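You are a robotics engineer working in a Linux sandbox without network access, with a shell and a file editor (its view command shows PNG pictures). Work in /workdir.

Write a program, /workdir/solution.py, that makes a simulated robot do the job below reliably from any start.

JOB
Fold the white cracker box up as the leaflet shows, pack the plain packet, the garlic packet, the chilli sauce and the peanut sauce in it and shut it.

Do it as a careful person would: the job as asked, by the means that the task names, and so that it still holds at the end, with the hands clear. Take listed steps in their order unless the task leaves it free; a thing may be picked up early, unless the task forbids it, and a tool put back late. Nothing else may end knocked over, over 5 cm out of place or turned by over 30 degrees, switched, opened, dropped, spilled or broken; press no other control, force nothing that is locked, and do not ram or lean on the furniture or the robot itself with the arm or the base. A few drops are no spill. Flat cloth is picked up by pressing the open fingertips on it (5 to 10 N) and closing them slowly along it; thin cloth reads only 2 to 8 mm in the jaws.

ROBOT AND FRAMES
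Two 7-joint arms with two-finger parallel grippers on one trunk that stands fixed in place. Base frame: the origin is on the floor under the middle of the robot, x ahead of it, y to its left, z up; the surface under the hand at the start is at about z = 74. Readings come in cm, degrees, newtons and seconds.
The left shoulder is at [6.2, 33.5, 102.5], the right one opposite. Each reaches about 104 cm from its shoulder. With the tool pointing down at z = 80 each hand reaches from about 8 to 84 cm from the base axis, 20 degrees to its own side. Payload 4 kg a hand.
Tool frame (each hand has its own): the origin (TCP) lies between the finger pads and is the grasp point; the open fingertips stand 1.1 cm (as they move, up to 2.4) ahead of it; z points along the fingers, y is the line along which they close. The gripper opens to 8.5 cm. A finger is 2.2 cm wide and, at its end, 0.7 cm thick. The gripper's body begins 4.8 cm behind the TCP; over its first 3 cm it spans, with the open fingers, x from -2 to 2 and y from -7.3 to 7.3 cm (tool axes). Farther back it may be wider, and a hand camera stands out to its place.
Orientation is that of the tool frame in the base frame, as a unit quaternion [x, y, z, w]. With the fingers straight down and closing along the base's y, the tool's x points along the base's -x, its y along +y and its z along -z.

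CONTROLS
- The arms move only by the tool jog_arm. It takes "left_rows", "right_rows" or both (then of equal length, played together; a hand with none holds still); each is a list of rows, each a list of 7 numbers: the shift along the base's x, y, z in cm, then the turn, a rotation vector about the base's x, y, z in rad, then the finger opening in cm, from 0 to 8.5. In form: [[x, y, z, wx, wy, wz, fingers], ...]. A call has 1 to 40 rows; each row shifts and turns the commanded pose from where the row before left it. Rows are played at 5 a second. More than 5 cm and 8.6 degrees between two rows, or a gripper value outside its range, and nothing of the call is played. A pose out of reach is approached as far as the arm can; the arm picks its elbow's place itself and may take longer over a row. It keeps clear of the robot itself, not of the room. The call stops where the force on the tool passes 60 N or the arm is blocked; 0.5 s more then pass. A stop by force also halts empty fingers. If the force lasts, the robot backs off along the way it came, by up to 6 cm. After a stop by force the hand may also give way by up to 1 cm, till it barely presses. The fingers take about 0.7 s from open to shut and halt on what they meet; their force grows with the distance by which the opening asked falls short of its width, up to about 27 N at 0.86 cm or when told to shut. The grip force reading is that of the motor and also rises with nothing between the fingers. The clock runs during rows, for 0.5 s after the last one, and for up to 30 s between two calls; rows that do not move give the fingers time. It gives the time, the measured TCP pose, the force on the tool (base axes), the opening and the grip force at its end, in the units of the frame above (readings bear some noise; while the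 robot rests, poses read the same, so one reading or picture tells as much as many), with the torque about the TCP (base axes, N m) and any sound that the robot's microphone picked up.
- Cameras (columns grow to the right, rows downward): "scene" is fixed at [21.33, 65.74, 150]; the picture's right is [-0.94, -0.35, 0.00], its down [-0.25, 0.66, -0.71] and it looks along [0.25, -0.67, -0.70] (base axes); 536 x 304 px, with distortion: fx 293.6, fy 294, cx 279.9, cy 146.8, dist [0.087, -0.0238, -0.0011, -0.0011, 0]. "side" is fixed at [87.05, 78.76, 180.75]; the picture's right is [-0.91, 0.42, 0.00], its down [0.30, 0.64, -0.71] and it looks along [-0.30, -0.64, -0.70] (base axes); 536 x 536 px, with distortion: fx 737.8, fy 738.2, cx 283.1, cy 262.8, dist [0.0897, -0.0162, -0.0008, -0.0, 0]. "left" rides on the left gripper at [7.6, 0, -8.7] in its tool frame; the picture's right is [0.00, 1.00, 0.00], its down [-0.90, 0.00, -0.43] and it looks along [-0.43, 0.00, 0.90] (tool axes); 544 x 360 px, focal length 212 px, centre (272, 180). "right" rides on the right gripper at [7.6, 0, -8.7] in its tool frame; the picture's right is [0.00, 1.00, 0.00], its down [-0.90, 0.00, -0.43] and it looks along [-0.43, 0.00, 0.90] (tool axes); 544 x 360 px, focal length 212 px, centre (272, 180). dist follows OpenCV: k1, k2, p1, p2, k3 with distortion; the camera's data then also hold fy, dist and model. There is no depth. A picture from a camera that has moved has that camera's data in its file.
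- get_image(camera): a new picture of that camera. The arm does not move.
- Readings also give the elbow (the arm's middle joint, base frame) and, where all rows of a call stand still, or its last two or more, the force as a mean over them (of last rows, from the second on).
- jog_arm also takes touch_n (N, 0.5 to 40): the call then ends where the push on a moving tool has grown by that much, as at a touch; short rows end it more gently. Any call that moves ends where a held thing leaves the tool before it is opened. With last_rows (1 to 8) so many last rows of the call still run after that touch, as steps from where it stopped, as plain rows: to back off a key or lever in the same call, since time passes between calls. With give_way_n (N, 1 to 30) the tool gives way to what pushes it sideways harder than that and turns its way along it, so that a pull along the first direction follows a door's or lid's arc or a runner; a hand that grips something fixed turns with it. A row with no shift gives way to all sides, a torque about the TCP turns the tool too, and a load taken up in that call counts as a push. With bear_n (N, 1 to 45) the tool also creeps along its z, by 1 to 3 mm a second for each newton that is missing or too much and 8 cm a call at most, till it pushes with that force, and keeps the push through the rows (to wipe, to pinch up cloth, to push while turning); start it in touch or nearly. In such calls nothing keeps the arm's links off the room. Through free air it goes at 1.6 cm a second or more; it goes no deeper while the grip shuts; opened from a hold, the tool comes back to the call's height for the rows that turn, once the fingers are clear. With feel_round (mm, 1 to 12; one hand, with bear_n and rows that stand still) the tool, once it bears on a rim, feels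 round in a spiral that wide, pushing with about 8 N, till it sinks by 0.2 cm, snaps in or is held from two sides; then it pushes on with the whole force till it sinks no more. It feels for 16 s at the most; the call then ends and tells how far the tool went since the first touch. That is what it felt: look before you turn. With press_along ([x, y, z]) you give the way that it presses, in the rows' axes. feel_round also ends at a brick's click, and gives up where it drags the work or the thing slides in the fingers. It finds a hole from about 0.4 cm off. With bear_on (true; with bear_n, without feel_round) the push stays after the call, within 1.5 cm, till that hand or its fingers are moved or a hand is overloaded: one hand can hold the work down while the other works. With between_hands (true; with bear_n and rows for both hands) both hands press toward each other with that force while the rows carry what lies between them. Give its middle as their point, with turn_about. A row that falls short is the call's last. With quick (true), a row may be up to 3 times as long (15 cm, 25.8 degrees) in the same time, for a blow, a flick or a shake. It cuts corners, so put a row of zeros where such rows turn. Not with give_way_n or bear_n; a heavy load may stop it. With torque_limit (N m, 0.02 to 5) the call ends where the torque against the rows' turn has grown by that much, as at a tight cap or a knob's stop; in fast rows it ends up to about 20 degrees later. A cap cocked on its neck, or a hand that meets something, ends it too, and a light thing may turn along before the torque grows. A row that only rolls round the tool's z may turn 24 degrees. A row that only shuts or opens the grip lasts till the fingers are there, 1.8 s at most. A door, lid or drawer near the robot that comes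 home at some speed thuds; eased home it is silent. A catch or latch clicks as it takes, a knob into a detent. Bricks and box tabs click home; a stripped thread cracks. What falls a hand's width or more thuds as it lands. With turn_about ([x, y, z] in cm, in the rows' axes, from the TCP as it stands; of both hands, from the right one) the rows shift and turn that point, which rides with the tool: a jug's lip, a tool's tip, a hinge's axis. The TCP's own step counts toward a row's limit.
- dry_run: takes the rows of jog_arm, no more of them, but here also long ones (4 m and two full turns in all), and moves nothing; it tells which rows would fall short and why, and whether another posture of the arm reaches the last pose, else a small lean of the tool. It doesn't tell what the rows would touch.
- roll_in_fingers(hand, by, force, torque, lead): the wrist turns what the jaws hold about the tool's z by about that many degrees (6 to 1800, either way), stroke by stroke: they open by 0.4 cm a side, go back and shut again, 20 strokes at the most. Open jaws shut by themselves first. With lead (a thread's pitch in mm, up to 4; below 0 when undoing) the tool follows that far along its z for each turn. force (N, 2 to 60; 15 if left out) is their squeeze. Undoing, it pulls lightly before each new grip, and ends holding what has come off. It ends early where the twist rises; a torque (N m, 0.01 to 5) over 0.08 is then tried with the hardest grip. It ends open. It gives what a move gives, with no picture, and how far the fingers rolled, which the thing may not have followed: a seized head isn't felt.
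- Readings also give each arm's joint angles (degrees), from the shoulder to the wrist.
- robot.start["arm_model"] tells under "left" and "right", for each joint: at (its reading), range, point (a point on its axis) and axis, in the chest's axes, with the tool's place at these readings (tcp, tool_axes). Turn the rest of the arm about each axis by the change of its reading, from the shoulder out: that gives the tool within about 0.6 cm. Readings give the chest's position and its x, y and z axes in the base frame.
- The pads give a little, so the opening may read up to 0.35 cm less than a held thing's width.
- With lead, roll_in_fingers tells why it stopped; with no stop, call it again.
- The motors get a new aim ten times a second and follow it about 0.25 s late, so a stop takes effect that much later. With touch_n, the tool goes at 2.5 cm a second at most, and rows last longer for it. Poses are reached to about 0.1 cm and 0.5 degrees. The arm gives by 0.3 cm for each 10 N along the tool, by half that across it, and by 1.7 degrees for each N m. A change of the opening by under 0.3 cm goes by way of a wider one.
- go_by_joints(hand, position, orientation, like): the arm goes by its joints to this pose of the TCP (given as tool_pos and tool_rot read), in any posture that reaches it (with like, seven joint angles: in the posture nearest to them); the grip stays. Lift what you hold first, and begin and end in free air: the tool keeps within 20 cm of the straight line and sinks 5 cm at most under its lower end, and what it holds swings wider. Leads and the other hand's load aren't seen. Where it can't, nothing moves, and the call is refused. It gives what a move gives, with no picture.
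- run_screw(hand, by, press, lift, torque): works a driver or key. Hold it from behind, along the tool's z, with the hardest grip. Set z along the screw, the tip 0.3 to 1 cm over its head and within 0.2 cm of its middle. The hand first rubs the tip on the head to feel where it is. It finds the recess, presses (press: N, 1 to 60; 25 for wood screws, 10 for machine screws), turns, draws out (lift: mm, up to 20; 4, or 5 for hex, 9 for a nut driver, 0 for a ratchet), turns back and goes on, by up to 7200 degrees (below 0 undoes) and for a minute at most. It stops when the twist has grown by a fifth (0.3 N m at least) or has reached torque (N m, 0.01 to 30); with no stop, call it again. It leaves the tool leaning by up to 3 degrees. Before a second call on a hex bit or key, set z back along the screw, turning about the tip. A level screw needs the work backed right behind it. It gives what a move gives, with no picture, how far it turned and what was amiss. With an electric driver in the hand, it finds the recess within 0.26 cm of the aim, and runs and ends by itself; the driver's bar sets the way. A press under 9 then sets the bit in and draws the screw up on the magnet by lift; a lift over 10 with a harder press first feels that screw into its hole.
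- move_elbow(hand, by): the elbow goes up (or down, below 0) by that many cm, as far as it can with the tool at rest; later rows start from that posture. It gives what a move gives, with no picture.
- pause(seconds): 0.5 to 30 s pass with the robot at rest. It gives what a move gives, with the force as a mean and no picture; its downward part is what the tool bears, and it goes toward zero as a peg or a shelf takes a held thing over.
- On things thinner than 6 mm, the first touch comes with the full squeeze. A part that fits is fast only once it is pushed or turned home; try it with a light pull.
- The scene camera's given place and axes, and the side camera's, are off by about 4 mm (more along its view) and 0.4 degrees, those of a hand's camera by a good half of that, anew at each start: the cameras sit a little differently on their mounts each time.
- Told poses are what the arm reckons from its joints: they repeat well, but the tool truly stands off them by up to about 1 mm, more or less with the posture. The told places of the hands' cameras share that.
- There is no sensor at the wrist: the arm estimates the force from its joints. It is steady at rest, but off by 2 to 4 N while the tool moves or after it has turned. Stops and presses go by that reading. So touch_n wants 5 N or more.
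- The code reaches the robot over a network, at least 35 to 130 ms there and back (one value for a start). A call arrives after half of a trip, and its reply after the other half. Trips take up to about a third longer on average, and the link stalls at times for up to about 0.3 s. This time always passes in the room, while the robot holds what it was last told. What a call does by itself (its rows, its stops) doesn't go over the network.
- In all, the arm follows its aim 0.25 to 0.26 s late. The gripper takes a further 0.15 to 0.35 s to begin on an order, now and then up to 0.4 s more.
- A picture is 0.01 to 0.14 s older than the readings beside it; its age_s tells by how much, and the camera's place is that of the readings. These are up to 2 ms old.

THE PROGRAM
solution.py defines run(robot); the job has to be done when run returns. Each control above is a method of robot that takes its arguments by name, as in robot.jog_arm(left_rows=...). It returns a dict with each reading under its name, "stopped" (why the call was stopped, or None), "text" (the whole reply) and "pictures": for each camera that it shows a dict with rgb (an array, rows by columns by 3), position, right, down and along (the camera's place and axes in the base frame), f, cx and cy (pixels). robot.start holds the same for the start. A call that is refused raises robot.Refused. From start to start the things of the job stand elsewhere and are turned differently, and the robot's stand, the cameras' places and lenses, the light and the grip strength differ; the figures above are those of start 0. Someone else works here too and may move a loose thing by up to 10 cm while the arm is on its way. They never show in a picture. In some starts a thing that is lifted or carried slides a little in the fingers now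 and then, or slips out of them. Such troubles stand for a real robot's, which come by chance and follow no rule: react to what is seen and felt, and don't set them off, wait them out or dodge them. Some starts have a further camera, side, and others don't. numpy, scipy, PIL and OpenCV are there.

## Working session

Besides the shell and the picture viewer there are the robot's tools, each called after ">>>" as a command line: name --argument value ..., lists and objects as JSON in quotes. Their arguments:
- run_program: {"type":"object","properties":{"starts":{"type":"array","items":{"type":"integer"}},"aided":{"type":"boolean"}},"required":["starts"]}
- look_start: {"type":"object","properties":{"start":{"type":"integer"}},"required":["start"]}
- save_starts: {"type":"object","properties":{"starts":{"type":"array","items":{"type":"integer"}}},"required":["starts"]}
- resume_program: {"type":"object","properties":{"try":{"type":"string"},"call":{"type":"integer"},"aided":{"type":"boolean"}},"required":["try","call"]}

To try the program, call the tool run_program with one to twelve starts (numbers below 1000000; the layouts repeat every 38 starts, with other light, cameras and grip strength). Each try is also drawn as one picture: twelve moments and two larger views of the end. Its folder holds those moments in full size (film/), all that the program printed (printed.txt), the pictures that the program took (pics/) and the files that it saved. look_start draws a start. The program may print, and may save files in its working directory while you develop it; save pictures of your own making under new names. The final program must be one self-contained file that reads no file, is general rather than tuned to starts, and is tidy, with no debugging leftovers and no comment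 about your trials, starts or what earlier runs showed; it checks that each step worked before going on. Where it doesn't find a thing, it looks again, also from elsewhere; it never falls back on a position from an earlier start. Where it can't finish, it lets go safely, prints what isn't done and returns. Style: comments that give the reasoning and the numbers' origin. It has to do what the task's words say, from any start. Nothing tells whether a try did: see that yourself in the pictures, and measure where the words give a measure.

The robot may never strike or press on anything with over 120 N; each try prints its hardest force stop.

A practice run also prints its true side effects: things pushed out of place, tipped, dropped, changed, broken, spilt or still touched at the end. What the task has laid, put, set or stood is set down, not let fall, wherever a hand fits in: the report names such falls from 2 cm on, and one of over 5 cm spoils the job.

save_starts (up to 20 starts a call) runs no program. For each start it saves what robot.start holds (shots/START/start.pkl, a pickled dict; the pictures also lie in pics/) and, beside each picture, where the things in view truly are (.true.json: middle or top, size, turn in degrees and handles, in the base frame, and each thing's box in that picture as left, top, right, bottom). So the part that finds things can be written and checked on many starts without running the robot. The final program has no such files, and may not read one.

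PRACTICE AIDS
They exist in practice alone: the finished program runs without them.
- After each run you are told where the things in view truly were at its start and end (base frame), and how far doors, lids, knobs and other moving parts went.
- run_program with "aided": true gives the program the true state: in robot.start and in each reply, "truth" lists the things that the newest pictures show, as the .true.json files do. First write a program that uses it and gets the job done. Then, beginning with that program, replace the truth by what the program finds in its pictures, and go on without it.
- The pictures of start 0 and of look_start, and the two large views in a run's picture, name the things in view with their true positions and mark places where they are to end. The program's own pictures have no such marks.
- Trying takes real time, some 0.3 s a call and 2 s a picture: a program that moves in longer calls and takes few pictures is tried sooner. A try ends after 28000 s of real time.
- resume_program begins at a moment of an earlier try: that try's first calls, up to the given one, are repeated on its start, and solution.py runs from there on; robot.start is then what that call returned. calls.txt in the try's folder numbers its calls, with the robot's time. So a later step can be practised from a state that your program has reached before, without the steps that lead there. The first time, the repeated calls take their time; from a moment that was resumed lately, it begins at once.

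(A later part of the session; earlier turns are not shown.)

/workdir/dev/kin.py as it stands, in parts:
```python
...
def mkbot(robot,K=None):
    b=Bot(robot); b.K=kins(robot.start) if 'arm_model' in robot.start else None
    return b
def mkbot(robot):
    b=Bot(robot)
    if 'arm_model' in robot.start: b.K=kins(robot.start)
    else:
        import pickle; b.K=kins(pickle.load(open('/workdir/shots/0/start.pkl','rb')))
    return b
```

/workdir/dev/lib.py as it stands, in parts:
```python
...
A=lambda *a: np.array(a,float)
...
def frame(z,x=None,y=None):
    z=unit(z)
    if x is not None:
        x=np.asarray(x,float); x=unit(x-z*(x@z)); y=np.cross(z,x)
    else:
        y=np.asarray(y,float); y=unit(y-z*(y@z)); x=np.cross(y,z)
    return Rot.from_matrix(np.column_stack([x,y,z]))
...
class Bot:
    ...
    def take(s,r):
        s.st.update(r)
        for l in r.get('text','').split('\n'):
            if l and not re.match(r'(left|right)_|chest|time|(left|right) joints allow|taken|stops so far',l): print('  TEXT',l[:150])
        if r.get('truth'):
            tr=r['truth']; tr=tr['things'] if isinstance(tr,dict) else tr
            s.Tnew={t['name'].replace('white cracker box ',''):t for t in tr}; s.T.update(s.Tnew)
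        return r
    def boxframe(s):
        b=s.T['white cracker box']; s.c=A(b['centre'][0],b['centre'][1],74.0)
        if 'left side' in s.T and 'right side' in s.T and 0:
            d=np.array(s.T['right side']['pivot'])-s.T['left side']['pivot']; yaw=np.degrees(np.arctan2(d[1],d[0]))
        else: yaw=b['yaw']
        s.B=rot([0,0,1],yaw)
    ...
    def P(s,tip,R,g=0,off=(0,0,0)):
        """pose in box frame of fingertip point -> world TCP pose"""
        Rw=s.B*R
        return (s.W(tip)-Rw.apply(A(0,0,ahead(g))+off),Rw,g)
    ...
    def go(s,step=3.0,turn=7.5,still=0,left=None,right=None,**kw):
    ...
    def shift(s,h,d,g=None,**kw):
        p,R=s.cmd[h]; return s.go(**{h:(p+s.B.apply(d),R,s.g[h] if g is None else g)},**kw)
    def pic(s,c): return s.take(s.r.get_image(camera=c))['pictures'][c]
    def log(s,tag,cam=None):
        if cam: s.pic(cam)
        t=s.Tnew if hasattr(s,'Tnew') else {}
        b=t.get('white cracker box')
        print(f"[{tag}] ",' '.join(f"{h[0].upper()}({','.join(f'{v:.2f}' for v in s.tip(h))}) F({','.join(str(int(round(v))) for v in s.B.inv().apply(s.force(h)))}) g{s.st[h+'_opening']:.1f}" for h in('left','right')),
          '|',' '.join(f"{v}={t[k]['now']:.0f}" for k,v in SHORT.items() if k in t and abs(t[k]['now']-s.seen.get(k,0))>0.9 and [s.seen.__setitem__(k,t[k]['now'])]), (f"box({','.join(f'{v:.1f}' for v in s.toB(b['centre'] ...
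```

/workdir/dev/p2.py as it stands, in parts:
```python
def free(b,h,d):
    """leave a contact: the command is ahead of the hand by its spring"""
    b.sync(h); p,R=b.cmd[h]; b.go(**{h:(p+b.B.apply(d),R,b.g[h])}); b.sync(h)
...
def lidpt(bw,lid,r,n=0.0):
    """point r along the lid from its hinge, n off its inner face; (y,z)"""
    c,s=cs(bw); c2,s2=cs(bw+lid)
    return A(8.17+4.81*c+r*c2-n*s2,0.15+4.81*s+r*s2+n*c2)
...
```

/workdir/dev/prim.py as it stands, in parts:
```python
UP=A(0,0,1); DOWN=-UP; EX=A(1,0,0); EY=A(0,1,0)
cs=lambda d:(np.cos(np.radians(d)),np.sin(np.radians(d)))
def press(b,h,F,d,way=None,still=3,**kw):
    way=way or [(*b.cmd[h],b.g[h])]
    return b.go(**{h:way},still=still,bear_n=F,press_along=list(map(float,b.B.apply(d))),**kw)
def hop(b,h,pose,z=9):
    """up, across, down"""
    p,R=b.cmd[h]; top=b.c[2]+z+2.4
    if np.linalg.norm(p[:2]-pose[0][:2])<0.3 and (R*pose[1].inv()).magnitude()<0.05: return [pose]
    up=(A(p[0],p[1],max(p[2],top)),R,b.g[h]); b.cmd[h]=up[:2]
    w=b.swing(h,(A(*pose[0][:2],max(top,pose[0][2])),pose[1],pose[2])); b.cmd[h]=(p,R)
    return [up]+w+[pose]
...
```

```bash
cd /workdir && cat dev/prim.py dev/p2.py dev/e03.py dev/e06.py; cat mk lg pv
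```

```text
UP=A(0,0,1); DOWN=-UP; EX=A(1,0,0); EY=A(0,1,0)
cs=lambda d:(np.cos(np.radians(d)),np.sin(np.radians(d)))
def press(b,h,F,d,way=None,still=3,**kw):
    way=way or [(*b.cmd[h],b.g[h])]
    return b.go(**{h:way},still=still,bear_n=F,press_along=list(map(float,b.B.apply(d))),**kw)
def hop(b,h,pose,z=9):
    """up, across, down"""
    p,R=b.cmd[h]; top=b.c[2]+z+2.4
    if np.linalg.norm(p[:2]-pose[0][:2])<0.3 and (R*pose[1].inv()).magnitude()<0.05: return [pose]
    up=(A(p[0],p[1],max(p[2],top)),R,b.g[h]); b.cmd[h]=up[:2]
    w=b.swing(h,(A(*pose[0][:2],max(top,pose[0][2])),pose[1],pose[2])); b.cmd[h]=(p,R)
    return [up]+w+[pose]
def hold(b,h,pt,R,F=35,g=8.5):
    b.go(**{h:hop(b,h,b.P([pt[0],pt[1],1.3],R,g))})
    press(b,h,F,DOWN,bear_on=True)
def lift(b,h,H,u,L,R,F,t0,t1,dt=3,gap=0.6,log=False):
    """friction lift with the narrow side of closed pads"""
    start=H+u*(L+gap+1.1)
    b.go(**{h:hop(b,h,b.P(start+UP*0.5,R),z=b.tip(h)[2]+0.5 if t0 else 9)})
    b.shift(h,[0,0,-1.0],touch_n=6,step=0.2); b.log('down')
    press(b,h,F,-u,still=2); b.log('bear')
    p0=b.tip(h); c0,s0=cs(t0)
    def arc(t): c,s=cs(t); return b.P(p0+u*L*(c-c0)+UP*L*(s-s0),R)
    ts=np.arange(t0+dt,t1+0.1,dt)
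    for part in (np.array_split(ts,log) if log else [ts]):
        press(b,h,F,-u,[arc(t) for t in part],still=0); b.log(f'arc {part[-1]}')
def corner(H,u,t,r):
    c,s=cs(t); return H+u*(r*c+0.15*s+1.1)+UP*(0.15+r*s-0.15*c)
def free(b,h,d):
    """leave a contact: the command is ahead of the hand by its spring"""
    b.sync(h); p,R=b.cmd[h]; b.go(**{h:(p+b.B.apply(d),R,b.g[h])}); b.sync(h)
def hold(b,h,pt,R,F=42,g=0):
    b.go(**{h:hop(b,h,b.P([pt[0],pt[1],1.2],R,g))})
    press(b,h,F,DOWN,bear_on=True)
def brace(b,h,d,F=42):
    p,R=b.cmd[h]; press(b,h,F,DOWN,[(p+b.B.apply(d),R,b.g[h])],still=0,bear_on=True)
def edge_lift(b,h,H,u,L,R,F=21,t1=42,dt=3,gap=0.6):
    start=H+u*(L+gap+1.1)
    b.go(**{h:hop(b,h,b.P(start+UP*0.6,R))}); b.sync(h)
    b.go(**{h:b.P(start-UP*0.05,R)},step=0.4); b.sync(h); b.log('down')
    press(b,h,F,-u,still=5); b.log('bear')
    p0=b.tip(h)
    def arc(t): c,s=cs(t); return b.P(p0+u*L*(c-1)+UP*L*s,R)
    press(b,h,F,-u,[arc(t) for t in np.arange(dt,t1+0.1,dt)],still=0); b.log('lifted')
    free(b,h,u*4.2+UP*1.0); b.log('free')
def overfold(b,h,H,u,L,R,t1,F,r=3.8,z0=0.6):
    def side(t): c,s=cs(t); return H+u*(L*c+0.15*s+1.1)+UP*np.interp(t,[40,88],[z0,r])
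    first=side(0)+u*0.3
    p=b.tip(h)
    way=[b.P(A(first[0],first[1],p[2]),R),b.P(first,R)]
    way+=[b.P(side(t),R) for t in np.arange(25,91,9)]+[b.P(corner(H,u,t,r),R) for t in np.linspace(100,t1,int((t1-100)/10)+2)]
    b.go(**{h:way}); b.log('over')
    c,s=cs(t1); press(b,h,F,-u*s+UP*c,still=5); b.log('pressed')
    q=b.tip(h)
    b.go(**{h:[b.P(q+UP*2.5+u*0.8,R),b.P(q+UP*4.5+u*2.5,R),b.P(H+u*2.0+UP*7,R)]}); b.sync(h); b.log('off')
def ear(b,h,sx,sy,R,t1,alpha=80,r=3.6,z=1.3):
    u=EX*sx; H=A(sx*(9.65+z/np.tan(np.radians(alpha))),sy*7.8,z)
    def at(t):
        c,s=cs(t); e=EY*sy*c-u*s; m=-EY*sy*s-u*c
        return H+r*e-(0.15+abs(m[0])*1.1+abs(m[1])*0.9)*m
    first=at(0)+u*2.0
    b.go(**{h:hop(b,h,b.P(first,R),z=7)+[b.P(at(t),R) for t in np.linspace(0,t1,10)]},still=1); b.log('ear')
    b.go(**{h:[b.P(at(t1)-u*1.5+UP*1,R),b.P(at(t1)-u*2+UP*6,R)]}); b.sync(h)
def ready(b):
    RD=frame(DOWN,x=-EX)
    W=lambda p,R:(A(*p),R,0)
    b.go(left=b.swing('left',W((42,22,100),frame(DOWN,x=-EX))),right=b.swing('right',W((42,-18,100),frame(DOWN,x=-EX))) if 0 else (A(42,-18,100),b.ori('right'),0))
    b.byj('right',W((42,-18,100),frame(DOWN,x=-EY)),40)

def front(b,h):
    R=frame(DOWN,x=EY)
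    edge_lift(b,h,A(0,-13.3,0),-EY,4.85,R)
def wedge(b,h):
    def pose(y,z,lean):
        c,s=cs(lean); R=frame([0,s,-c],x=EY)
        return b.P(A(0,y,z),R,0,A(1.1,0,0))
    b.go(**{h:[pose(-19,3,0),pose(-18.7,0.25,0)]}); b.sync(h)
    b.go(**{h:[pose(-16.8,0.4,3),pose(-15.4,1.2,18)]},step=0.7,turn=4); b.log('under')
    for ts in ((15,22,30,38,46,54,62,70,80,90,98),):
        rr=lambda t:np.interp(t,[10,40,60],[7.2,7.2,7.8])
        b.go(**{h:[pose(-8.15-rr(t)*cs(t)[0],0.15+rr(t)*cs(t)[1],np.interp(t,[15,40,90],[20,20,0])) for t in ts]}); b.log(f'wedge {ts[-1]}')
    b.go(**{h:[pose(-12,8.5,0),pose(-16,10,0)]}); b.log('off')
def roll(b,h):
    def pose(y,z,lean,g,back=0.0):
        c,s=cs(lean); R=frame([0,s,-c],x=EX)
        return b.P(A(0,y,z),R,g,A(0,-(g/2+back),0))
    b.go(**{h:b.swing(h,pose(-17,9,0,0,0.75))+[pose(-17,5.6,0,0,0.75)]}); b.sync(h); b.log('behind')
    b.go(**{h:[pose(-8.15-7.8*cs(t)[0],0.15+7.8*cs(t)[1],0,0,0.75) for t in (45,55,65,75,85,95,102)]}); b.log('upright')
    b.go(**{h:[pose(y,z,0,0,0.75) for y,z in ((-5.5,7.6),(-4.5,7.0),(-3.8,6.3),(-3.5,5.7))]}); b.log('top')
    b.go(**{h:[pose(-4.0,5.8,0,g) for g in (1,2,3,4)]+[pose(-4.0,5.7,8,5.3),pose(-4.0,5.6,16,5.6),pose(-4.0,5.4,24,5.4),pose(-4.0,5.1,32,5.1)]},still=1); b.log('straddle'); b.pic(h)
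    def pinch(t):
        r=np.interp(t,[40,90],[3.3,2.9]); c,s=cs(t)
        I=A(-7.3+r*c+0.15*s,4.9-r*s+0.15*c); d=I-A(-8.0,min(2.3,I[1]))
        return pose(*I,np.degrees(np.arctan2(d[1],d[0])),np.linalg.norm(d))
    for ts in ((8,16,24),(32,40,48),(56,64,72),(80,90)):
        b.go(**{h:[pinch(t) for t in ts]}); b.log(f'down {ts[-1]}')
        if ts[0]==32: b.pic(h)
    r=b.shift(h,[0,0,0],g=0,still=3); b.log('pinch'); print([l for l in r['text'].split('\n') if 'click' in l or 'sound' in l])
    r=b.shift(h,[0,0,0],g=3,still=3); b.log('open')
    b.shift(h,[0,0,7]); b.log('up','side'); b.pic(h)
def hold(b,h,pt,R,lean=A(0,0,0),F=43,g=0):
    d=unit(DOWN+0.2*lean)
    for i in range(3):
        b.go(**{h:hop(b,h,b.P(A(pt[0],pt[1],0.5)-d*0.7,R,g))})
        r=press(b,h,F,d,bear_on=True)
        if not r['stopped']: return
        free(b,h,UP*2)
def overfold(b,h,H,u,L,R,t1,r=3.8,z0=0.6,dwell=6):
    def side(t): c,s=cs(t); return H+u*(L*c+0.15*s+1.1)+UP*np.interp(t,[40,88],[z0,r])
    first=side(0)+u*0.3
    p=b.tip(h)
    way=[b.P(A(first[0],first[1],p[2]),R),b.P(first,R)]
    way+=[b.P(side(t),R) for t in np.arange(25,91,9)]+[b.P(corner(H,u,t,r),R) for t in np.linspace(100,t1,int((t1-100)/10)+2)]
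    b.go(**{h:way}); b.log('over')
    def angle():
        q=b.tip(h)-H; a=q@u-1.1; z=q[2]-0.15
        return np.degrees(np.arctan2(z,a)+np.arcsin(0.15/np.hypot(a,z)))
    for i in range(3):
        t=angle(); c,s=cs(t)
        if t>t1-1.5: break
        p,Q=b.cmd[h]; d=(-u*s+UP*c)*min(0.8,r*np.radians(t1-t)*1.6)
        b.take(b.r.jog_arm(**{h+'_rows':[[*map(float,b.B.apply(d)),0,0,0,0]]})); b.log(f'more {t:.0f}->{angle():.0f}')
    b.take(b.r.pause(seconds=dwell)); b.log(f'held {angle():.0f}')
    free(b,h,UP*1.5+u*0.5); q=b.tip(h)
    b.go(**{h:[b.P(q+UP*2.0+u*1.5,R),b.P(H+u*2.0+UP*7,R)]}); b.sync(h); b.log('off')
def ear(b,h,sx,sy,R,t1,alpha=88,r=3.6,z=1.3,dwell=4):
    u=EX*sx; H=A(sx*(9.65+z/np.tan(np.radians(alpha))),sy*7.8,z)
    def at(t):
        c,s=cs(t); e=EY*sy*c-u*s; m=-EY*sy*s-u*c
        return H+r*e-(0.15+abs(m[0])*1.1+abs(m[1])*0.9)*m
    first=at(0)+u*3.0
    b.go(**{h:hop(b,h,b.P(first,R),z=7)+[b.P(at(t),R) for t in np.linspace(0,t1,10)]},still=1); b.log('ear')
    b.take(b.r.pause(seconds=dwell))
    b.go(**{h:[b.P(at(t1)-u*1.5+UP*1,R),b.P(at(t1)-u*2+UP*6,R)]}); b.sync(h)
def overfold(b,h,H,u,L,R,t1,F,r=3.8,z0=0.6,dwell=28):
    def side(t): c,s=cs(t); return H+u*(L*c+0.15*s+1.1)+UP*np.interp(t,[40,88],[z0,r])
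    first=side(0)+u*0.3
    p=b.tip(h)
    way=[b.P(A(first[0],first[1],p[2]),R),b.P(first,R)]
    way+=[b.P(side(t),R) for t in np.arange(25,91,9)]+[b.P(corner(H,u,t,r),R) for t in np.linspace(100,t1,int((t1-100)/10)+2)]
    b.go(**{h:way}); b.log('over')
    c,s=cs(t1); press(b,h,F,-u*s+UP*c,still=dwell); b.log('pressed')
    free(b,h,UP*2.5+u*0.5); q=b.tip(h)
    b.go(**{h:[b.P(q+UP*2.0+u*1.5,R),b.P(H+u*2.0+UP*7,R)]}); b.sync(h); b.log('off')
def ear(b,h,sx,sy,R,t1,alpha=90,r=3.6,z=1.3,dwell=4):
    u=EX*sx; H=A(sx*(9.65+z/np.tan(np.radians(alpha))),sy*7.8,z)
    def at(t):
        c,s=cs(t); e=EY*sy*c-u*s; m=-EY*sy*s-u*c
        return H+r*e-(0.15+abs(m[0])*1.1+abs(m[1])*0.9)*m
    first=H+u*6.6+EY*sy*2.2
    b.go(**{h:hop(b,h,b.P(first,R),z=7)+[b.P(at(t),R) for t in np.linspace(-30,t1,12)]},still=1); b.log('ear')
    b.take(b.r.pause(seconds=dwell))
    b.go(**{h:[b.P(at(t1)-u*1.5+UP*1,R),b.P(at(t1)-u*2+UP*6,R)]}); b.sync(h)
def front(b,h):
    R=frame(DOWN,x=EY)
    edge_lift(b,h,A(0,-8.15,0),-EY,10.0,R,F=13,t1=30,dt=1.5)
def roll(b,h):
    def pose(y,z,lean,g,back=0.0):
        c,s=cs(lean); R=frame([0,s,-c],x=EX)
        return b.P(A(0,y,z),R,g,A(0,-(g/2+back),0))
    b.go(**{h:b.swing(h,pose(-17,9,0,0,0.75))+[pose(-17,5.6,0,0,0.75)]}); b.sync(h); b.log('behind')
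    b.go(**{h:[pose(-8.15-7.8*cs(t)[0],0.15+7.8*cs(t)[1],0,0,0.75) for t in (45,55,65,75,85,95,102)]}); b.log('upright')
    b.go(**{h:[pose(y,z,0,0,0.75) for y,z in ((-5.5,7.6),(-4.5,7.0),(-3.8,6.3),(-3.5,5.7))]}); b.log('top')
    b.go(**{h:[pose(-4.0,5.8,0,g) for g in (1,2,3,4)]+[pose(-4.0,5.7,8,5.3),pose(-4.0,5.6,16,5.6),pose(-4.0,5.4,24,5.4),pose(-4.0,5.1,32,5.1)]},still=1); b.log('straddle')
    def pinch(t):
        r=np.interp(t,[40,90],[3.3,2.9]); c,s=cs(t)
        I=A(-7.3+r*c+0.15*s,4.9-r*s+0.15*c); d=I-A(-8.0,min(2.3,I[1]))
        return pose(*I,np.degrees(np.arctan2(d[1],d[0])),np.linalg.norm(d))
    for ts in ((8,16,24),(32,40,48),(56,64,72)):
        b.go(**{h:[pinch(t) for t in ts]}); b.log(f'down {ts[-1]}')
    b.go(**{h:[pose(-5.8,1.2,0,2.5)]},still=1); b.log('deep')
    for g in (1.8,1.0,0):
        r=b.go(**{h:[pose(-8.2+max(g,0.9),1.2,0,g)]},still=3); b.log(f'pinch {g} grip {b.st["right_grip_force"]}')
    b.pic(h)
    r=b.shift(h,[0,0.3,0],g=3,still=3); b.log('open')
    b.shift(h,[0,0,7]); b.log('up','side'); b.pic(h)
def lidpt(bw,lid,r,n=0.0):
    """point r along the lid from its hinge, n off its inner face; (y,z)"""
    c,s=cs(bw); c2,s2=cs(bw+lid)
    return A(8.17+4.81*c+r*c2-n*s2,0.15+4.81*s+r*s2+n*c2)
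def raise_lid(b):
    RR=frame([0,0.3,-1],x=[0,-1,0])
    hold(b,'right',(4,1),RR,F=25); b.log('hold')
    R=frame(DOWN,x=-EY); h='left'; x=-8.75
    def at(t,g): y,z=lidpt(t,0,7.5,2.9); return b.P([x,y,z-1.0],R,g)
    b.go(left=hop(b,h,at(0,2.5),z=7)); b.go(left=at(0,0),still=3); b.log('pinched')
    for ts in ((5,10,15,20,25,30),(37,45,52,60),(68,76,84,92)):
        b.go(left=[at(t,0) for t in ts]); b.log(f'raise {ts[-1]}')
    b.take(b.r.pause(seconds=5)); b.log('held','side')
    b.go(left=[at(t,0) for t in (84,76,68,60,55)]); b.go(left=at(55,2.5),still=2); b.shift(h,[0,0,8]); b.log('let go')
    free(b,'right',UP*5)
def shut(b):
    RR=frame([0,0.7,-1],x=[0,-1,0]); h='left'
    b.go(right=hop(b,'right',b.P([0,-7.8,6],RR,0,A(1.1,0,0)),z=9)); press(b,'right',30,DOWN,bear_on=True); b.log('hold')
    R=frame(DOWN,x=-EY)
    def behind(t): y,z=lidpt(t,0,15.3,-0.15); return b.P([0,y+1.1,z-2.8],R)
    def over(t): y,z=lidpt(90,t,12,-0.15); return b.P([0,y+1.1,z],R)
    b.go(left=hop(b,h,behind(18),z=17)); b.log('behind')
    b.go(left=[behind(t) for t in (26,34,42,50,58,66)]); b.log('mid'); b.go(left=[behind(t) for t in (74,82,90)]); b.log('up')
    for ts in ((8,16,24,32),(40,48,56)):
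        b.go(left=[over(t) for t in ts]); b.log(f'over {ts[-1]}')
    b.pic('side')
    free(b,'right',UP*3.5-EY*3); b.shift('right',[0,-8,0]); b.log('hold off')
    for ts in ((62,68),(72,76),(80,84),(87,90),(92,)):
        b.go(left=[over(t) for t in ts]); b.log(f'over {ts[-1]}')
    b.pic('side')
    press(b,h,12,DOWN,still=5); b.log('press')
    b.take(b.r.pause(seconds=5)); b.log('held','side')
    free(b,h,UP*3); b.log('free'); b.shift(h,[0,0,12]); b.log('away','side')
def wallhold(b,x=0):
    RR=frame([0,0.7,-1],x=[0,-1,0])
    b.go(right=hop(b,'right',b.P([x,-7.9,5.8],RR,0,A(1.1,0,0)),z=9)); press(b,'right',30,DOWN,bear_on=True); b.log('hold')
def raise_lid(b):
    h='left'; x=-8.9
    def at(t,g):
        R=rot(EX,t*0.85-25)*frame(DOWN,x=-EY); y,z=lidpt(t,0,7.5,2.9); return b.P([x,y,z],R,g,A(0,0,-1.0))
    b.go(left=hop(b,h,at(0,2.5),z=7)); b.go(left=at(0,0),still=3); b.log('pinched')
    for ts in ((5,10,15,20,25,30),(37,45,52,60,68,75)):
        b.go(left=[at(t,0) for t in ts]); b.log(f'raise {ts[-1]}')
    b.take(b.r.pause(seconds=5)); b.log('held','side')
    b.go(left=[at(t,0) for t in (68,60,52,45)]); b.go(left=at(45,2.5),still=2); b.shift(h,[0,0,8]); b.log('let go')
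def shut(b):
    h='left'; R=frame(DOWN,x=-EY)
    def behind(t): y,z=lidpt(t,0,15.3,-0.15); return b.P([0,y+1.1,z-2.8],R)
    def over(t): y,z=lidpt(90,t,12,-0.15); return b.P([0,y+1.1,z],R)
    b.go(left=hop(b,h,behind(15),z=19)); b.log('behind')
    b.go(left=[behind(t) for t in (22,28,34,42,50,58,66)]); b.log('mid'); b.go(left=[behind(t) for t in (74,82,90)]); b.log('up')
    for ts in ((8,16,24,32),(40,48,56),(60,64),(68,),(72,),(75,),(78,)):
        b.go(left=[over(t) for t in ts]); b.log(f'over {ts[-1]}')
    b.pic('side')
    free(b,'right',UP*2-EY*1.0); b.shift('right',[0,-8,2]); b.log('hold off')
    for ts in ((82,86),(88,90),(92,)):
        b.go(left=[over(t) for t in ts]); b.log(f'over {ts[-1]}')
    press(b,h,12,DOWN,still=5); b.log('press')
    b.take(b.r.pause(seconds=5)); b.log('held','side')
    free(b,h,UP*3); b.log('free'); b.shift(h,[0,0,12]); b.log('away','side')
def tuck(b,r=5):
    h='left'
    def over(t,r,lean=0):
        y,z=lidpt(90,t,r,-0.15); c,s=cs(lean)
        return b.P([0,y,z],frame([0,-s,-c],x=-EY),0,A(1.1,0,0))
    def guide(y,z,lean=12):
        c,s=cs(lean); return b.P([0,y,z],frame([0,s,-c],x=-EY),0,A(-1.1,0,0))
    free(b,'right',UP*2-EY*2.5); b.log('hold off')
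    b.go(left=[over(60,11,7),over(64,10,14),over(66,r,20)],right=[guide(-11,7,28),guide(-11,6.5,20),guide(-11,5.8)]); b.log('ready')
    for y in (-8.5,-7.5,-6.7):
        b.go(right=guide(y,5.8),step=1); b.log(f'push {y}')
    b.pic('side')
    for t in (72,76,80):
        b.go(left=over(t,r,20)); b.log(f'over {t}')
    b.go(right=[guide(-9,6),guide(-16,9)],left=[over(82,r,20),over(84,9,10),over(86,12,0)]); b.log('guide off')
    for t in (88,90,92):
        b.go(left=over(t,12)); b.log(f'over {t}')
    press(b,h,12,DOWN,still=5); b.log('press')
    b.take(b.r.pause(seconds=5)); b.log('held','side')
    free(b,h,UP*3); b.log('free'); b.shift(h,[0,0,12]); b.log('away','side')
def run(robot):
    b=mkbot(robot); b.boxframe(); ready(b)
    RR=frame([0,0.6,-1],x=[0,-1,0]); RL=frame([0,-0.5,-1],x=[0,1,0])
    R=frame(DOWN,x=-EX); b.pic('side')
    for sx in (1,-1):
        u=EX*sx
        hold(b,'right',(0,-2),RR,u); b.log('hold')
        edge_lift(b,'left',A(9.65*sx,0,0),u,4.85,R)
        overfold(b,'left',A(9.65*sx,4,0),u,4.85,R,160,25)
        free(b,'right',UP*2); b.boxframe()
    hold(b,'right',(0,-3),RR)
    for sx in (-1,1):
        ear(b,'left',sx,1,R,155); b.log('ear off')
    free(b,'right',UP*4); b.boxframe()
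    b.go(left=b.swing('left',b.P([0,14,12],RL)),right=hop(b,'right',b.P([0,-14,12],frame(DOWN,x=EX)),z=12))
    hold(b,'left',(0,3.0),RL,-EY); b.log('hold','side')
    R=frame(DOWN,x=EX)
    for sx in (-1,1):
        ear(b,'right',sx,-1,R,145); b.log('ear off')
    front(b,'right'); wedge(b,'right'); roll(b,'right')
def run(robot):
    b=mkbot(robot); b.pic('side'); b.boxframe(); b.log('start')
    tuck(b)
#!/bin/bash
cd /workdir; cat dev/lib.py dev/kin.py "${@/#/dev/}" > solution.py; python3 -m py_compile solution.py
#!/bin/bash
cd /workdir; d=$(ls -d runs/* | tail -1); echo $d; date +%T; cat $d/log.txt | sed 's/ g0.0//g'
#!/usr/bin/env python3
import cv2,glob,numpy as np,sys
d=sorted(glob.glob('/workdir/runs/*'))[-1]; pat=sys.argv[1]; n=int(sys.argv[2])
f=sorted(glob.glob(f'{d}/pics/*{pat}*.png'))[-n:]; im=[cv2.imread(x) for x in f]
H=max(i.shape[0] for i in im); W=max(i.shape[1] for i in im); im=[cv2.copyMakeBorder(i,0,H-i.shape[0],0,W-i.shape[1],0) for i in im]
if len(im)%2 and len(im)>1: im.append(im[0]*0)
cv2.imwrite('/workdir/view/a.png',np.vstack([np.hstack(im[i:i+2]) for i in range(0,len(im),2)])); print([x.split('/')[-1] for x in f])
```

```bash
cd /workdir && cat runs/036_start0/log.txt | sed 's/ g0.0//g'; echo; tail -n 32 runs/036_start0/calls.txt | cut -c1-200; echo; cat runs/037_start0/log.txt
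```

```text
[start]  L(-0.05,35.21,3.58) F(-1,0,-3) R(-0.46,14.31,0.77) F(-8,-11,42) | LS=91 RS=91 LBE=89 RBE=87 LW=100 RW=101 FL=21 box(0.0,0.0,0.2) y7 t0
[over]  L(0.05,26.82,2.15) F(-2,5,-2) R(-0.43,14.35,0.77) F(-7,-12,42) | IW=88 FL=144 box(0.0,0.0,0.2) y7 t0
[off]  L(-0.02,29.70,7.15) F(-2,0,-5) R(-0.43,14.36,0.77) F(-7,-12,41) | FL=84 box(0.0,0.0,0.2) y7 t0
  !short right 2.3 0.6 
[hold]  L(0.04,29.74,7.09) F(-2,1,-5) R(3.02,-6.95,5.70) F(-4,-1,28) | FW=90 WT=91 box(0.0,0.0,0.2) y7 t0
[pinched]  L(-8.89,20.10,2.15) F(-4,1,-4) g0.3 R(3.13,-6.92,5.71) F(-4,-1,29) | LW=90 box(0.1,-0.0,0.1) y7 t0
[raise 30]  L(-8.99,17.92,7.72) F(-3,9,-4) g0.3 R(3.19,-7.22,5.68) F(-1,-4,28) | BW=17 LID=7 box(0.1,-0.0,0.5) y7 t3
[raise 75]  L(-8.93,9.42,12.09) F(-5,7,0) g0.3 R(3.27,-6.94,5.70) F(-1,-1,29) | BW=74 LID=-1 box(0.2,-0.0,0.1) y7 t0
[held]  L(-8.92,9.41,12.09) F(-4,6,0) g0.3 R(3.29,-6.96,5.70) F(0,0,28) |  box(0.2,-0.0,0.1) y7 t0
[let go]  L(-8.87,15.07,18.00) F(-2,2,-3) g2.5 R(3.31,-6.93,5.70) F(-1,-2,28) |  box(0.3,-0.0,0.1) y7 t0
[behind]  L(0.06,28.74,2.40) F(-2,1,-3) R(3.02,-6.91,5.66) F(-1,-2,30) |  box(0.0,0.0,0.1) y7 t0
[mid]  L(0.07,17.60,15.67) F(-2,2,-3) R(3.03,-6.93,5.66) F(-1,-1,30) | RBE=88 LID=5 box(0.0,0.0,0.2) y7 t0
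[up]  L(0.01,9.36,17.49) F(-3,3,-3) R(3.04,-6.95,5.66) F(-2,-1,29) | BW=84 LID=8 box(0.0,0.0,0.2) y7 t0
[over 32]  L(0.01,3.04,15.22) F(-2,2,-3) R(3.04,-6.92,5.66) F(-1,-2,30) | BW=90 LID=31 box(0.0,0.0,0.2) y7 t0
[over 56]  L(0.02,-0.60,11.78) F(-2,2,-2) R(3.05,-6.91,5.66) F(-1,-1,31) | LID=55 box(0.0,0.0,0.2) y7 t0
[over 64]  L(0.06,-1.42,10.57) F(-4,5,3) R(3.05,-6.91,5.66) F(-1,-1,30) | LID=62 box(0.0,0.0,0.1) y7 t0
[over 68]  L(0.09,-1.51,10.47) F(-7,13,13) R(3.06,-7.02,5.69) F(-1,-2,30) | FW=89 FL=82 box(0.0,0.0,0.1) y7 t0
  !short left 1.7 0.1 
[over 72]  L(0.11,-1.52,10.43) F(-11,20,25) R(3.06,-7.04,5.69) F(0,-3,29) |  box(0.0,0.0,0.1) y7 t0
  TEXT stopped in row 1 (left hand): the force on the tool passed its limit at 65 N (the readings are from after the stop); the commanded pose is now the mea
[STOP]  L(0.08,-1.62,10.42) F(-4,3,0) R(3.22,-7.34,5.76) F(0,-1,5) | WT=92 IW=87 FL=80 box(0.2,-0.3,0.1) y7 t0

114 267.6 s jog_arm
115 268.6 s jog_arm
116 270.5 s jog_arm
117 273.9 s jog_arm
118 275.0 s jog_arm
119 275.1 s get_image
120 278.9 s jog_arm
121 285.6 s pause
122 286.4 s jog_arm
123 287.4 s jog_arm
124 288.6 s jog_arm
125 291.8 s jog_arm
126 293.2 s jog_arm
127 296.1 s jog_arm
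128 298.1 s jog_arm
129 299.9 s jog_arm
130 301.7 s jog_arm
131 307.4 s pause
132 307.5 s get_image
133 308.9 s jog_arm
134 310.5 s jog_arm
135 311.9 s jog_arm
136 315.3 s jog_arm
137 317.3 s jog_arm
138 318.5 s jog_arm
139 319.9 s jog_arm
140 321.1 s jog_arm
141 322.2 s jog_arm
142 323.0 s jog_arm
143 323.9 s jog_arm
144 324.9 s jog_arm
145 325.0 s get_image

[start]  L(0.01,3.02,15.19) F(-2,2,-3) g0.0 R(3.04,-6.93,5.69) F(-1,-2,30) g0.0 | LS=90 RS=90 LBE=90 FW=90 WT=91 IW=88 BW=90 LID=31 LW=90 RW=101 FL=84 box(0.0,0.0,0.2) y7 t0
  !short right 1.7 0.9 
[hold off]  L(0.06,3.01,15.16) F(-2,1,-4) g0.0 R(2.68,-9.49,6.00) F(3,2,0) g0.0 | RBE=88 FW=89 BW=65 LID=16 box(2.1,-10.0,0.8) y18 t5
[ready]  L(0.02,4.72,6.73) F(-3,0,-4) g0.0 R(0.05,-12.10,5.56) F(2,0,1) g0.0 | BW=41 LID=26 box(3.1,-12.3,0.1) y16 t0
[push -8.5]  L(0.03,4.73,6.74) F(-3,0,-4) g0.0 R(0.04,-9.51,5.58) F(2,-1,0) g0.0 | RBE=87 box(3.1,-12.3,0.1) y16 t0
[push -7.5]  L(0.03,4.72,6.74) F(-3,0,-4) g0.0 R(0.02,-8.60,5.57) F(1,1,1) g0.0 |  box(3.1,-12.3,0.1) y16 t0
[push -6.7]  L(0.03,4.72,6.74) F(-2,1,-3) g0.0 R(-0.00,-7.73,5.61) F(3,0,0) g0.0 |  box(3.1,-12.3,0.1) y16 t0
[over 72]  L(0.01,4.42,6.23) F(-2,1,-4) g0.0 R(-0.01,-7.74,5.60) F(2,0,1) g0.0 |  box(3.1,-12.3,0.1) y16 t0
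[over 76]  L(0.02,4.34,5.94) F(-3,1,-4) g0.0 R(-0.01,-7.74,5.60) F(3,0,0) g0.0 | FL=89 box(3.1,-12.3,0.1) y16 t0
[over 80]  L(-0.03,4.26,5.60) F(-2,1,-3) g0.0 R(-0.01,-7.74,5.60) F(2,0,1) g0.0 | FL=93 box(3.1,-12.3,0.1) y16 t0
[guide off]  L(0.10,-2.73,6.19) F(-2,2,0) g0.0 R(0.03,-17.11,8.78) F(2,0,0) g0.0 | LID=54 FL=85 box(1.8,-15.8,0.1) y14 t0
[over 88]  L(0.14,-2.74,5.86) F(-2,3,2) g0.0 R(0.04,-17.07,8.74) F(3,1,0) g0.0 | BW=36 LID=59 box(1.8,-15.8,0.1) y14 t0
[over 90]  L(0.18,-2.69,5.46) F(-1,3,3) g0.0 R(0.03,-17.06,8.75) F(1,1,0) g0.0 | BW=30 LID=65 FL=84 box(1.7,-15.9,0.2) y13 t0
[over 92]  L(0.17,-2.68,5.07) F(-1,4,3) g0.0 R(0.04,-17.07,8.75) F(1,2,0) g0.0 | BW=28 LID=71 box(1.6,-16.1,0.6) y13 t3
[press]  L(0.16,-2.73,3.53) F(-1,3,4) g0.0 R(0.03,-17.06,8.75) F(2,0,0) g0.0 | BW=18 LID=90 box(1.5,-16.4,1.8) y12 t12
[held]  L(0.14,-2.81,3.43) F(-2,3,4) g0.0 R(0.03,-17.06,8.75) F(2,0,0) g0.0 | LBE=92 FL=83 box(1.6,-16.5,1.8) y12 t12
[free]  L(-0.11,-2.70,5.88) F(-2,2,-4) g0.0 R(0.04,-17.07,8.75) F(1,0,1) g0.0 | LBE=90 BW=41 LID=62 box(1.5,-16.5,1.8) y13 t11
[away]  L(-0.07,-2.69,17.99) F(-2,1,-3) g0.0 R(0.04,-17.08,8.74) F(2,2,0) g0.0 | BW=40 LID=56 box(1.6,-16.4,1.8) y12 t12
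```

View /workdir/start0/pics/000_side.png

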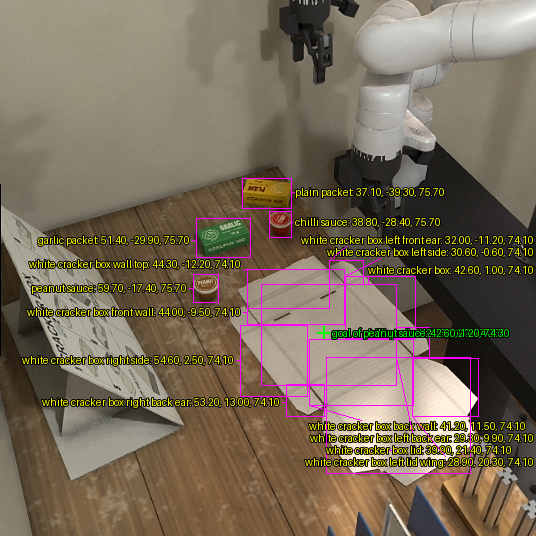

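>>> resume_program --try "036_start0" --call 140 --aided true

```text
start 0: the program ran to its end; ended at 346 s after 20 calls; force stops 0; side effects: none; picture: runs/038_start0/film.png
truly, at the start (base frame, cm): white cracker box middle [42.6, 1.0, 74.1], turned 7.0 degrees; plain packet middle [37.1, -39.3, 75.7], turned -35.0 degrees; white cracker box inside top [42.6, 1.2, 74.3], turned 7.0 degrees; garlic packet middle [51.4, -29.9, 75.7], turned 180.0 degrees; chilli sauce middle [38.8, -28.4, 75.7], turned 44.0 degrees; peanut sauce middle [59.7, -17.4, 75.7], turned 169.0 degrees; white cracker box left side middle [30.6, -0.6, 74.1], turned to -0.0 degrees (shut 90.0, open 0.0); white cracker box back wall middle [41.2, 11.5, 74.1], turned to -0.0 degrees (shut 90.0, open 0.0); white cracker box left back ear middle [29.3, 9.9, 74.1], turned to 0.0 degrees (shut 90.0, open 0.0); white cracker box front wall middle [44.0, -9.5, 74.1], turned to -0.0 degrees (shut 90.0, open 0.0); white cracker box left front ear middle [32.0, -11.2, 74.1], turned to -0.0 degrees (shut 90.0, open 0.0); white cracker box wall top middle [44.3, -12.2, 74.1], turned to -0.0 degrees (shut 90.0, open 0.0); white cracker box right side middle [54.6, 2.5, 74.1], turned to 0.0 degrees (shut 90.0, open 0.0); white cracker box lid middle [39.9, 21.4, 74.1], turned to -0.0 degrees (shut 90.0, open 0.0); white cracker box right back ear middle [53.2, 13.0, 74.1], turned to 0.0 degrees (shut 90.0, open 0.0); white cracker box left lid wing middle [28.9, 20.3, 74.1], turned to 0.0 degrees (shut 90.0, open 0.0)
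truly, at the end (base frame, cm): white cracker box middle [50.3, -21.4, 74.1], turned 9.0 degrees; plain packet middle [37.1, -39.3, 75.7], turned -35.0 degrees; white cracker box inside top [50.3, -21.3, 74.3], turned 9.0 degrees; garlic packet middle [51.6, -32.2, 75.7], turned -171.0 degrees; chilli sauce middle [38.8, -28.4, 75.7], turned 44.0 degrees; peanut sauce middle [62.5, -30.1, 75.7], turned -179.0 degrees; white cracker box lid flap middle [48.5, -10.4, 93.2], turned to 85.0 degrees (shut 90.0, open 0.0); white cracker box wall top middle [51.6, -29.2, 78.9], turned to 91.5 degrees (shut 90.0, open 0.0); white cracker box inner wall middle [51.5, -28.8, 76.6], turned to 87.6 degrees (shut 90.0, open 0.0); white cracker box front wall middle [51.6, -29.5, 76.6], turned to 89.4 degrees (shut 90.0, open 0.0); white cracker box lid middle [48.3, -9.3, 85.2], turned to 37.5 degrees (shut 90.0, open 0.0); white cracker box right side middle [59.8, -19.9, 76.6], turned to 90.5 degrees (shut 90.0, open 0.0); white cracker box right lid wing middle [57.3, -9.6, 85.7], turned to 100.8 degrees (shut 90.0, open 0.0); white cracker box left side middle [40.8, -23.0, 76.6], turned to 90.5 degrees (shut 90.0, open 0.0); white cracker box left lid wing middle [39.5, -12.6, 85.8], turned to 90.4 degrees (shut 90.0, open 0.0); white cracker box right back ear middle [55.9, -12.5, 76.5], turned to 87.2 degrees (shut 90.0, open 0.0)
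truly, parts that move: white cracker box left side turns from 90 (shut) to 0 (open) degrees: -0 at the start, -0 to 90.5 on the way, 90.5 at the end; white cracker box back wall turns from 90 (shut) to 0 (open) degrees: -0 at the start, -0 to 90.5 on the way, 55.9 at the end; white cracker box left back ear turns from 90 (shut) to 0 (open) degrees: 0 at the start, 0 to 90.3 on the way, 89.7 at the end; white cracker box front wall turns from 90 (shut) to 0 (open) degrees: -0 at the start, -0 to 90.5 on the way, 89.4 at the end; white cracker box left front ear turns from 90 (shut) to 0 (open) degrees: -0 at the start, -0 to -0 on the way, -0 at the end; white cracker box wall top turns from 90 (shut) to 0 (open) degrees: -0 at the start, -0 to 91.5 on the way, 91.5 at the end; white cracker box right side turns from 90 (shut) to 0 (open) degrees: 0 at the start, 0 to 90.5 on the way, 90.5 at the end; white cracker box lid turns from 90 (shut) to 0 (open) degrees: -0 at the start, -0 to 67.7 on the way, 37.5 at the end
```

```bash
cd /workdir && ./lg
```

```text
runs/038_start0
03:38:53
[start]  L(0.03,-0.59,11.75) F(-2,2,-2) R(3.05,-6.92,5.69) F(-1,-1,31) | LS=90 RS=90 FW=90 WT=91 IW=88 BW=90 LID=55 LW=90 RW=101 FL=84 box(0.0,0.0,0.2) y7 t0
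  !short right 1.7 1.0 
[hold off]  L(0.06,-0.60,11.78) F(-2,2,-2) R(2.64,-9.49,6.00) F(2,0,-1) | RBE=90 FW=89 BW=89 LID=44 box(-0.2,-3.9,0.1) y14 t0
[ready]  L(0.09,4.65,6.76) F(-2,0,-3) R(0.07,-12.03,5.59) F(2,2,0) | LBE=90 RBE=88 BW=68 LID=31 box(0.1,-6.2,0.1) y15 t0
[push -8.5]  L(0.10,4.65,6.77) F(-1,1,-3) R(0.01,-9.51,5.54) F(3,0,0) |  box(0.1,-6.2,0.1) y15 t0
[push -7.5]  L(0.09,4.65,6.78) F(-1,1,-3) R(0.02,-8.63,5.54) F(1,0,1) |  box(0.1,-6.2,0.1) y15 t0
[push -6.7]  L(0.10,4.65,6.78) F(-2,0,-3) R(0.09,-7.79,5.60) F(3,0,1) |  box(0.2,-6.3,0.1) y15 t0
[over 72]  L(0.18,4.48,6.62) F(-3,3,4) R(0.08,-7.79,5.59) F(3,0,1) | BW=65 LID=34 box(0.2,-6.6,0.1) y15 t0
[over 76]  L(0.22,4.35,6.35) F(-2,4,4) R(0.08,-7.79,5.60) F(2,-1,0) | BW=59 LID=40 box(0.3,-7.1,0.1) y15 t0
[over 80]  L(0.20,4.25,6.03) F(-3,4,4) R(0.08,-7.79,5.60) F(2,0,1) | BW=52 LID=46 box(0.4,-7.7,0.1) y15 t0
[guide off]  L(0.24,-2.72,6.64) F(-2,5,7) R(-0.03,-17.07,8.79) F(3,2,0) | BW=63 LID=56 FL=88 box(-0.5,-13.0,0.1) y10 t0
[over 88]  L(0.25,-2.74,6.61) F(-3,7,14) R(-0.04,-17.02,8.77) F(2,1,0) |  box(-0.5,-13.1,0.1) y10 t0
[over 90]  L(0.34,-2.81,6.12) F(-2,7,12) R(-0.03,-17.02,8.78) F(2,2,-1) | BW=52 LID=67 FL=89 box(-0.4,-14.0,0.1) y9 t0
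  !short left 1.4 1.0 
[over 92]  L(0.35,-2.82,6.09) F(-4,9,17) R(-0.04,-17.02,8.79) F(2,1,0) |  box(-0.4,-14.0,0.1) y9 t0
[press]  L(0.36,-2.86,6.09) F(-2,7,12) R(-0.03,-17.02,8.78) F(2,1,0) |  box(-0.4,-14.1,0.1) y9 t0
[held]  L(0.37,-2.90,6.03) F(-2,6,12) R(-0.03,-17.02,8.78) F(2,0,1) | BW=51 LID=68 box(-0.4,-14.2,0.1) y9 t0
[free]  L(-0.03,-2.75,8.03) F(-2,1,-3) R(-0.01,-17.05,8.75) F(2,2,0) | BW=56 LID=42 FL=85 box(-0.5,-14.4,0.1) y9 t0
[away]  L(-0.01,-2.82,19.99) F(-3,1,-4) R(-0.01,-17.05,8.76) F(1,2,0) | RBE=87 LID=38 box(-0.5,-14.4,0.1) y9 t0
```

```bash
cd /workdir
cat >> dev/p2.py <<'E'
def guidehold(b,y=-7.05,lean=8,F=25):
    c,s=cs(lean); RR=frame([0,s,-c],x=-EY)
    b.go(right=hop(b,'right',b.P([0,y-0.1,5.9],RR,0,A(-1.1,0,0)),z=7)); press(b,'right',F,DOWN,bear_on=True); b.log('hold')
def shut2(b,r=10,lean=25):
    h='left'; c,s=cs(lean); R=frame([0,-s,-c],x=EY)
    def behind(t): y,z=lidpt(t,0,12.5,-0.15); return b.P([0,y,z],R,0,A(-1.1,0,0))
    def over(t): y,z=lidpt(90,t,r,-0.15); return b.P([0,y,z],R,0,A(np.interp(t,[60,70],[-1.1,1.1]),0,0))
    b.go(left=hop(b,h,b.P([0,33,6],R),z=19)); b.log('behind')
    b.go(left=[behind(t) for t in (30,36,42,50,58,66)]); b.log('mid'); b.go(left=[behind(t) for t in (74,82,90)]); b.log('up')
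    for ts in ((8,16,24,32),(40,48,56),(60,64),(68,),(72,),(76,),(80,)):
        b.go(left=[over(t) for t in ts]); b.log(f'over {ts[-1]}')
    b.pic('side')
    free(b,'right',UP*2-EY*0.5); b.shift('right',[0,-6,3]); b.log('hold off')
    for ts in ((83,86),(88,90),(92,)):
        b.go(left=[over(t) for t in ts]); b.log(f'over {ts[-1]}')
    press(b,h,20,DOWN,still=5); b.log('press')
    b.take(b.r.pause(seconds=5)); b.log('held','side')
    free(b,h,UP*3); b.log('free'); b.shift(h,[0,0,12]); b.log('away','side')
E
cat > dev/e06.py <<'E'
def run(robot):
    b=mkbot(robot); b.pic('side'); b.boxframe(); b.log('start')
    free(b,'right',UP*3); b.boxframe(); guidehold(b); shut2(b)
E
./mk prim.py p2.py e06.py
```

```text
(no output)
```

>>> resume_program --try "036_start0" --call 135 --aided true

```text
start 0: the program ran to its end; ended at 350 s after 26 calls; force stops 0; side effects: none; picture: runs/039_start0/film.png
truly, at the start (base frame, cm): white cracker box middle [42.6, 1.0, 74.1], turned 7.0 degrees; plain packet middle [37.1, -39.3, 75.7], turned -35.0 degrees; white cracker box inside top [42.6, 1.2, 74.3], turned 7.0 degrees; garlic packet middle [51.4, -29.9, 75.7], turned 180.0 degrees; chilli sauce middle [38.8, -28.4, 75.7], turned 44.0 degrees; peanut sauce middle [59.7, -17.4, 75.7], turned 169.0 degrees; white cracker box left side middle [30.6, -0.6, 74.1], turned to -0.0 degrees (shut 90.0, open 0.0); white cracker box back wall middle [41.2, 11.5, 74.1], turned to -0.0 degrees (shut 90.0, open 0.0); white cracker box left back ear middle [29.3, 9.9, 74.1], turned to 0.0 degrees (shut 90.0, open 0.0); white cracker box front wall middle [44.0, -9.5, 74.1], turned to -0.0 degrees (shut 90.0, open 0.0); white cracker box left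 front ear middle [32.0, -11.2, 74.1], turned to -0.0 degrees (shut 90.0, open 0.0); white cracker box wall top middle [44.3, -12.2, 74.1], turned to -0.0 degrees (shut 90.0, open 0.0); white cracker box right side middle [54.6, 2.5, 74.1], turned to 0.0 degrees (shut 90.0, open 0.0); white cracker box lid middle [39.9, 21.4, 74.1], turned to -0.0 degrees (shut 90.0, open 0.0); white cracker box right back ear middle [53.2, 13.0, 74.1], turned to 0.0 degrees (shut 90.0, open 0.0); white cracker box left lid wing middle [28.9, 20.3, 74.1], turned to 0.0 degrees (shut 90.0, open 0.0)
truly, at the end (base frame, cm): plain packet middle [37.1, -39.3, 75.7], turned -35.0 degrees; garlic packet middle [51.4, -29.9, 75.7], turned 180.0 degrees; chilli sauce middle [38.8, -28.4, 75.7], turned 44.0 degrees; peanut sauce middle [59.7, -17.4, 75.7], turned 169.0 degrees; white cracker box wall top middle [50.0, -15.0, 78.9], turned to 91.5 degrees (shut 90.0, open 0.0); white cracker box front wall middle [50.1, -15.3, 76.6], turned to 89.4 degrees (shut 90.0, open 0.0); white cracker box inner wall middle [50.0, -14.6, 76.6], turned to 87.7 degrees (shut 90.0, open 0.0); white cracker box lid flap middle [49.9, -14.2, 76.9], turned to 86.8 degrees (shut 90.0, open 0.0); white cracker box lid middle [49.0, -6.5, 78.9], turned to 92.9 degrees (shut 90.0, open 0.0); white cracker box left lid wing middle [40.0, -7.8, 77.1], turned to 90.4 degrees (shut 90.0, open 0.0); white cracker box right lid wing middle [57.9, -5.8, 77.1], turned to 100.8 degrees (shut 90.0, open 0.0); white cracker box left side middle [39.6, -8.3, 76.6], turned to 90.5 degrees (shut 90.0, open 0.0); white cracker box right side middle [58.7, -6.1, 76.6], turned to 90.5 degrees (shut 90.0, open 0.0); white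 cracker box back wall middle [48.2, 1.0, 76.6], turned to 87.4 degrees (shut 90.0, open 0.0); leaflet middle [85.1, -10.9, 87.3], turned -85.0 degrees
truly, parts that move: white cracker box left side turns from 90 (shut) to 0 (open) degrees: -0 at the start, -0 to 90.6 on the way, 90.5 at the end; white cracker box back wall turns from 90 (shut) to 0 (open) degrees: -0 at the start, -0.3 to 90.6 on the way, 87.4 at the end; white cracker box left back ear turns from 90 (shut) to 0 (open) degrees: 0 at the start, 0 to 90.1 on the way, 89.7 at the end; white cracker box front wall turns from 90 (shut) to 0 (open) degrees: -0 at the start, -0 to 90.5 on the way, 89.4 at the end; white cracker box left front ear turns from 90 (shut) to 0 (open) degrees: -0 at the start, -0 to -0 on the way, -0 at the end; white cracker box wall top turns from 90 (shut) to 0 (open) degrees: -0 at the start, -0 to 91.5 on the way, 91.5 at the end; white cracker box right side turns from 90 (shut) to 0 (open) degrees: 0 at the start, 0 to 90.6 on the way, 90.5 at the end; white cracker box lid turns from 90 (shut) to 0 (open) degrees: -0 at the start, -0.9 to 92.9 on the way, 92.9 at the end
```

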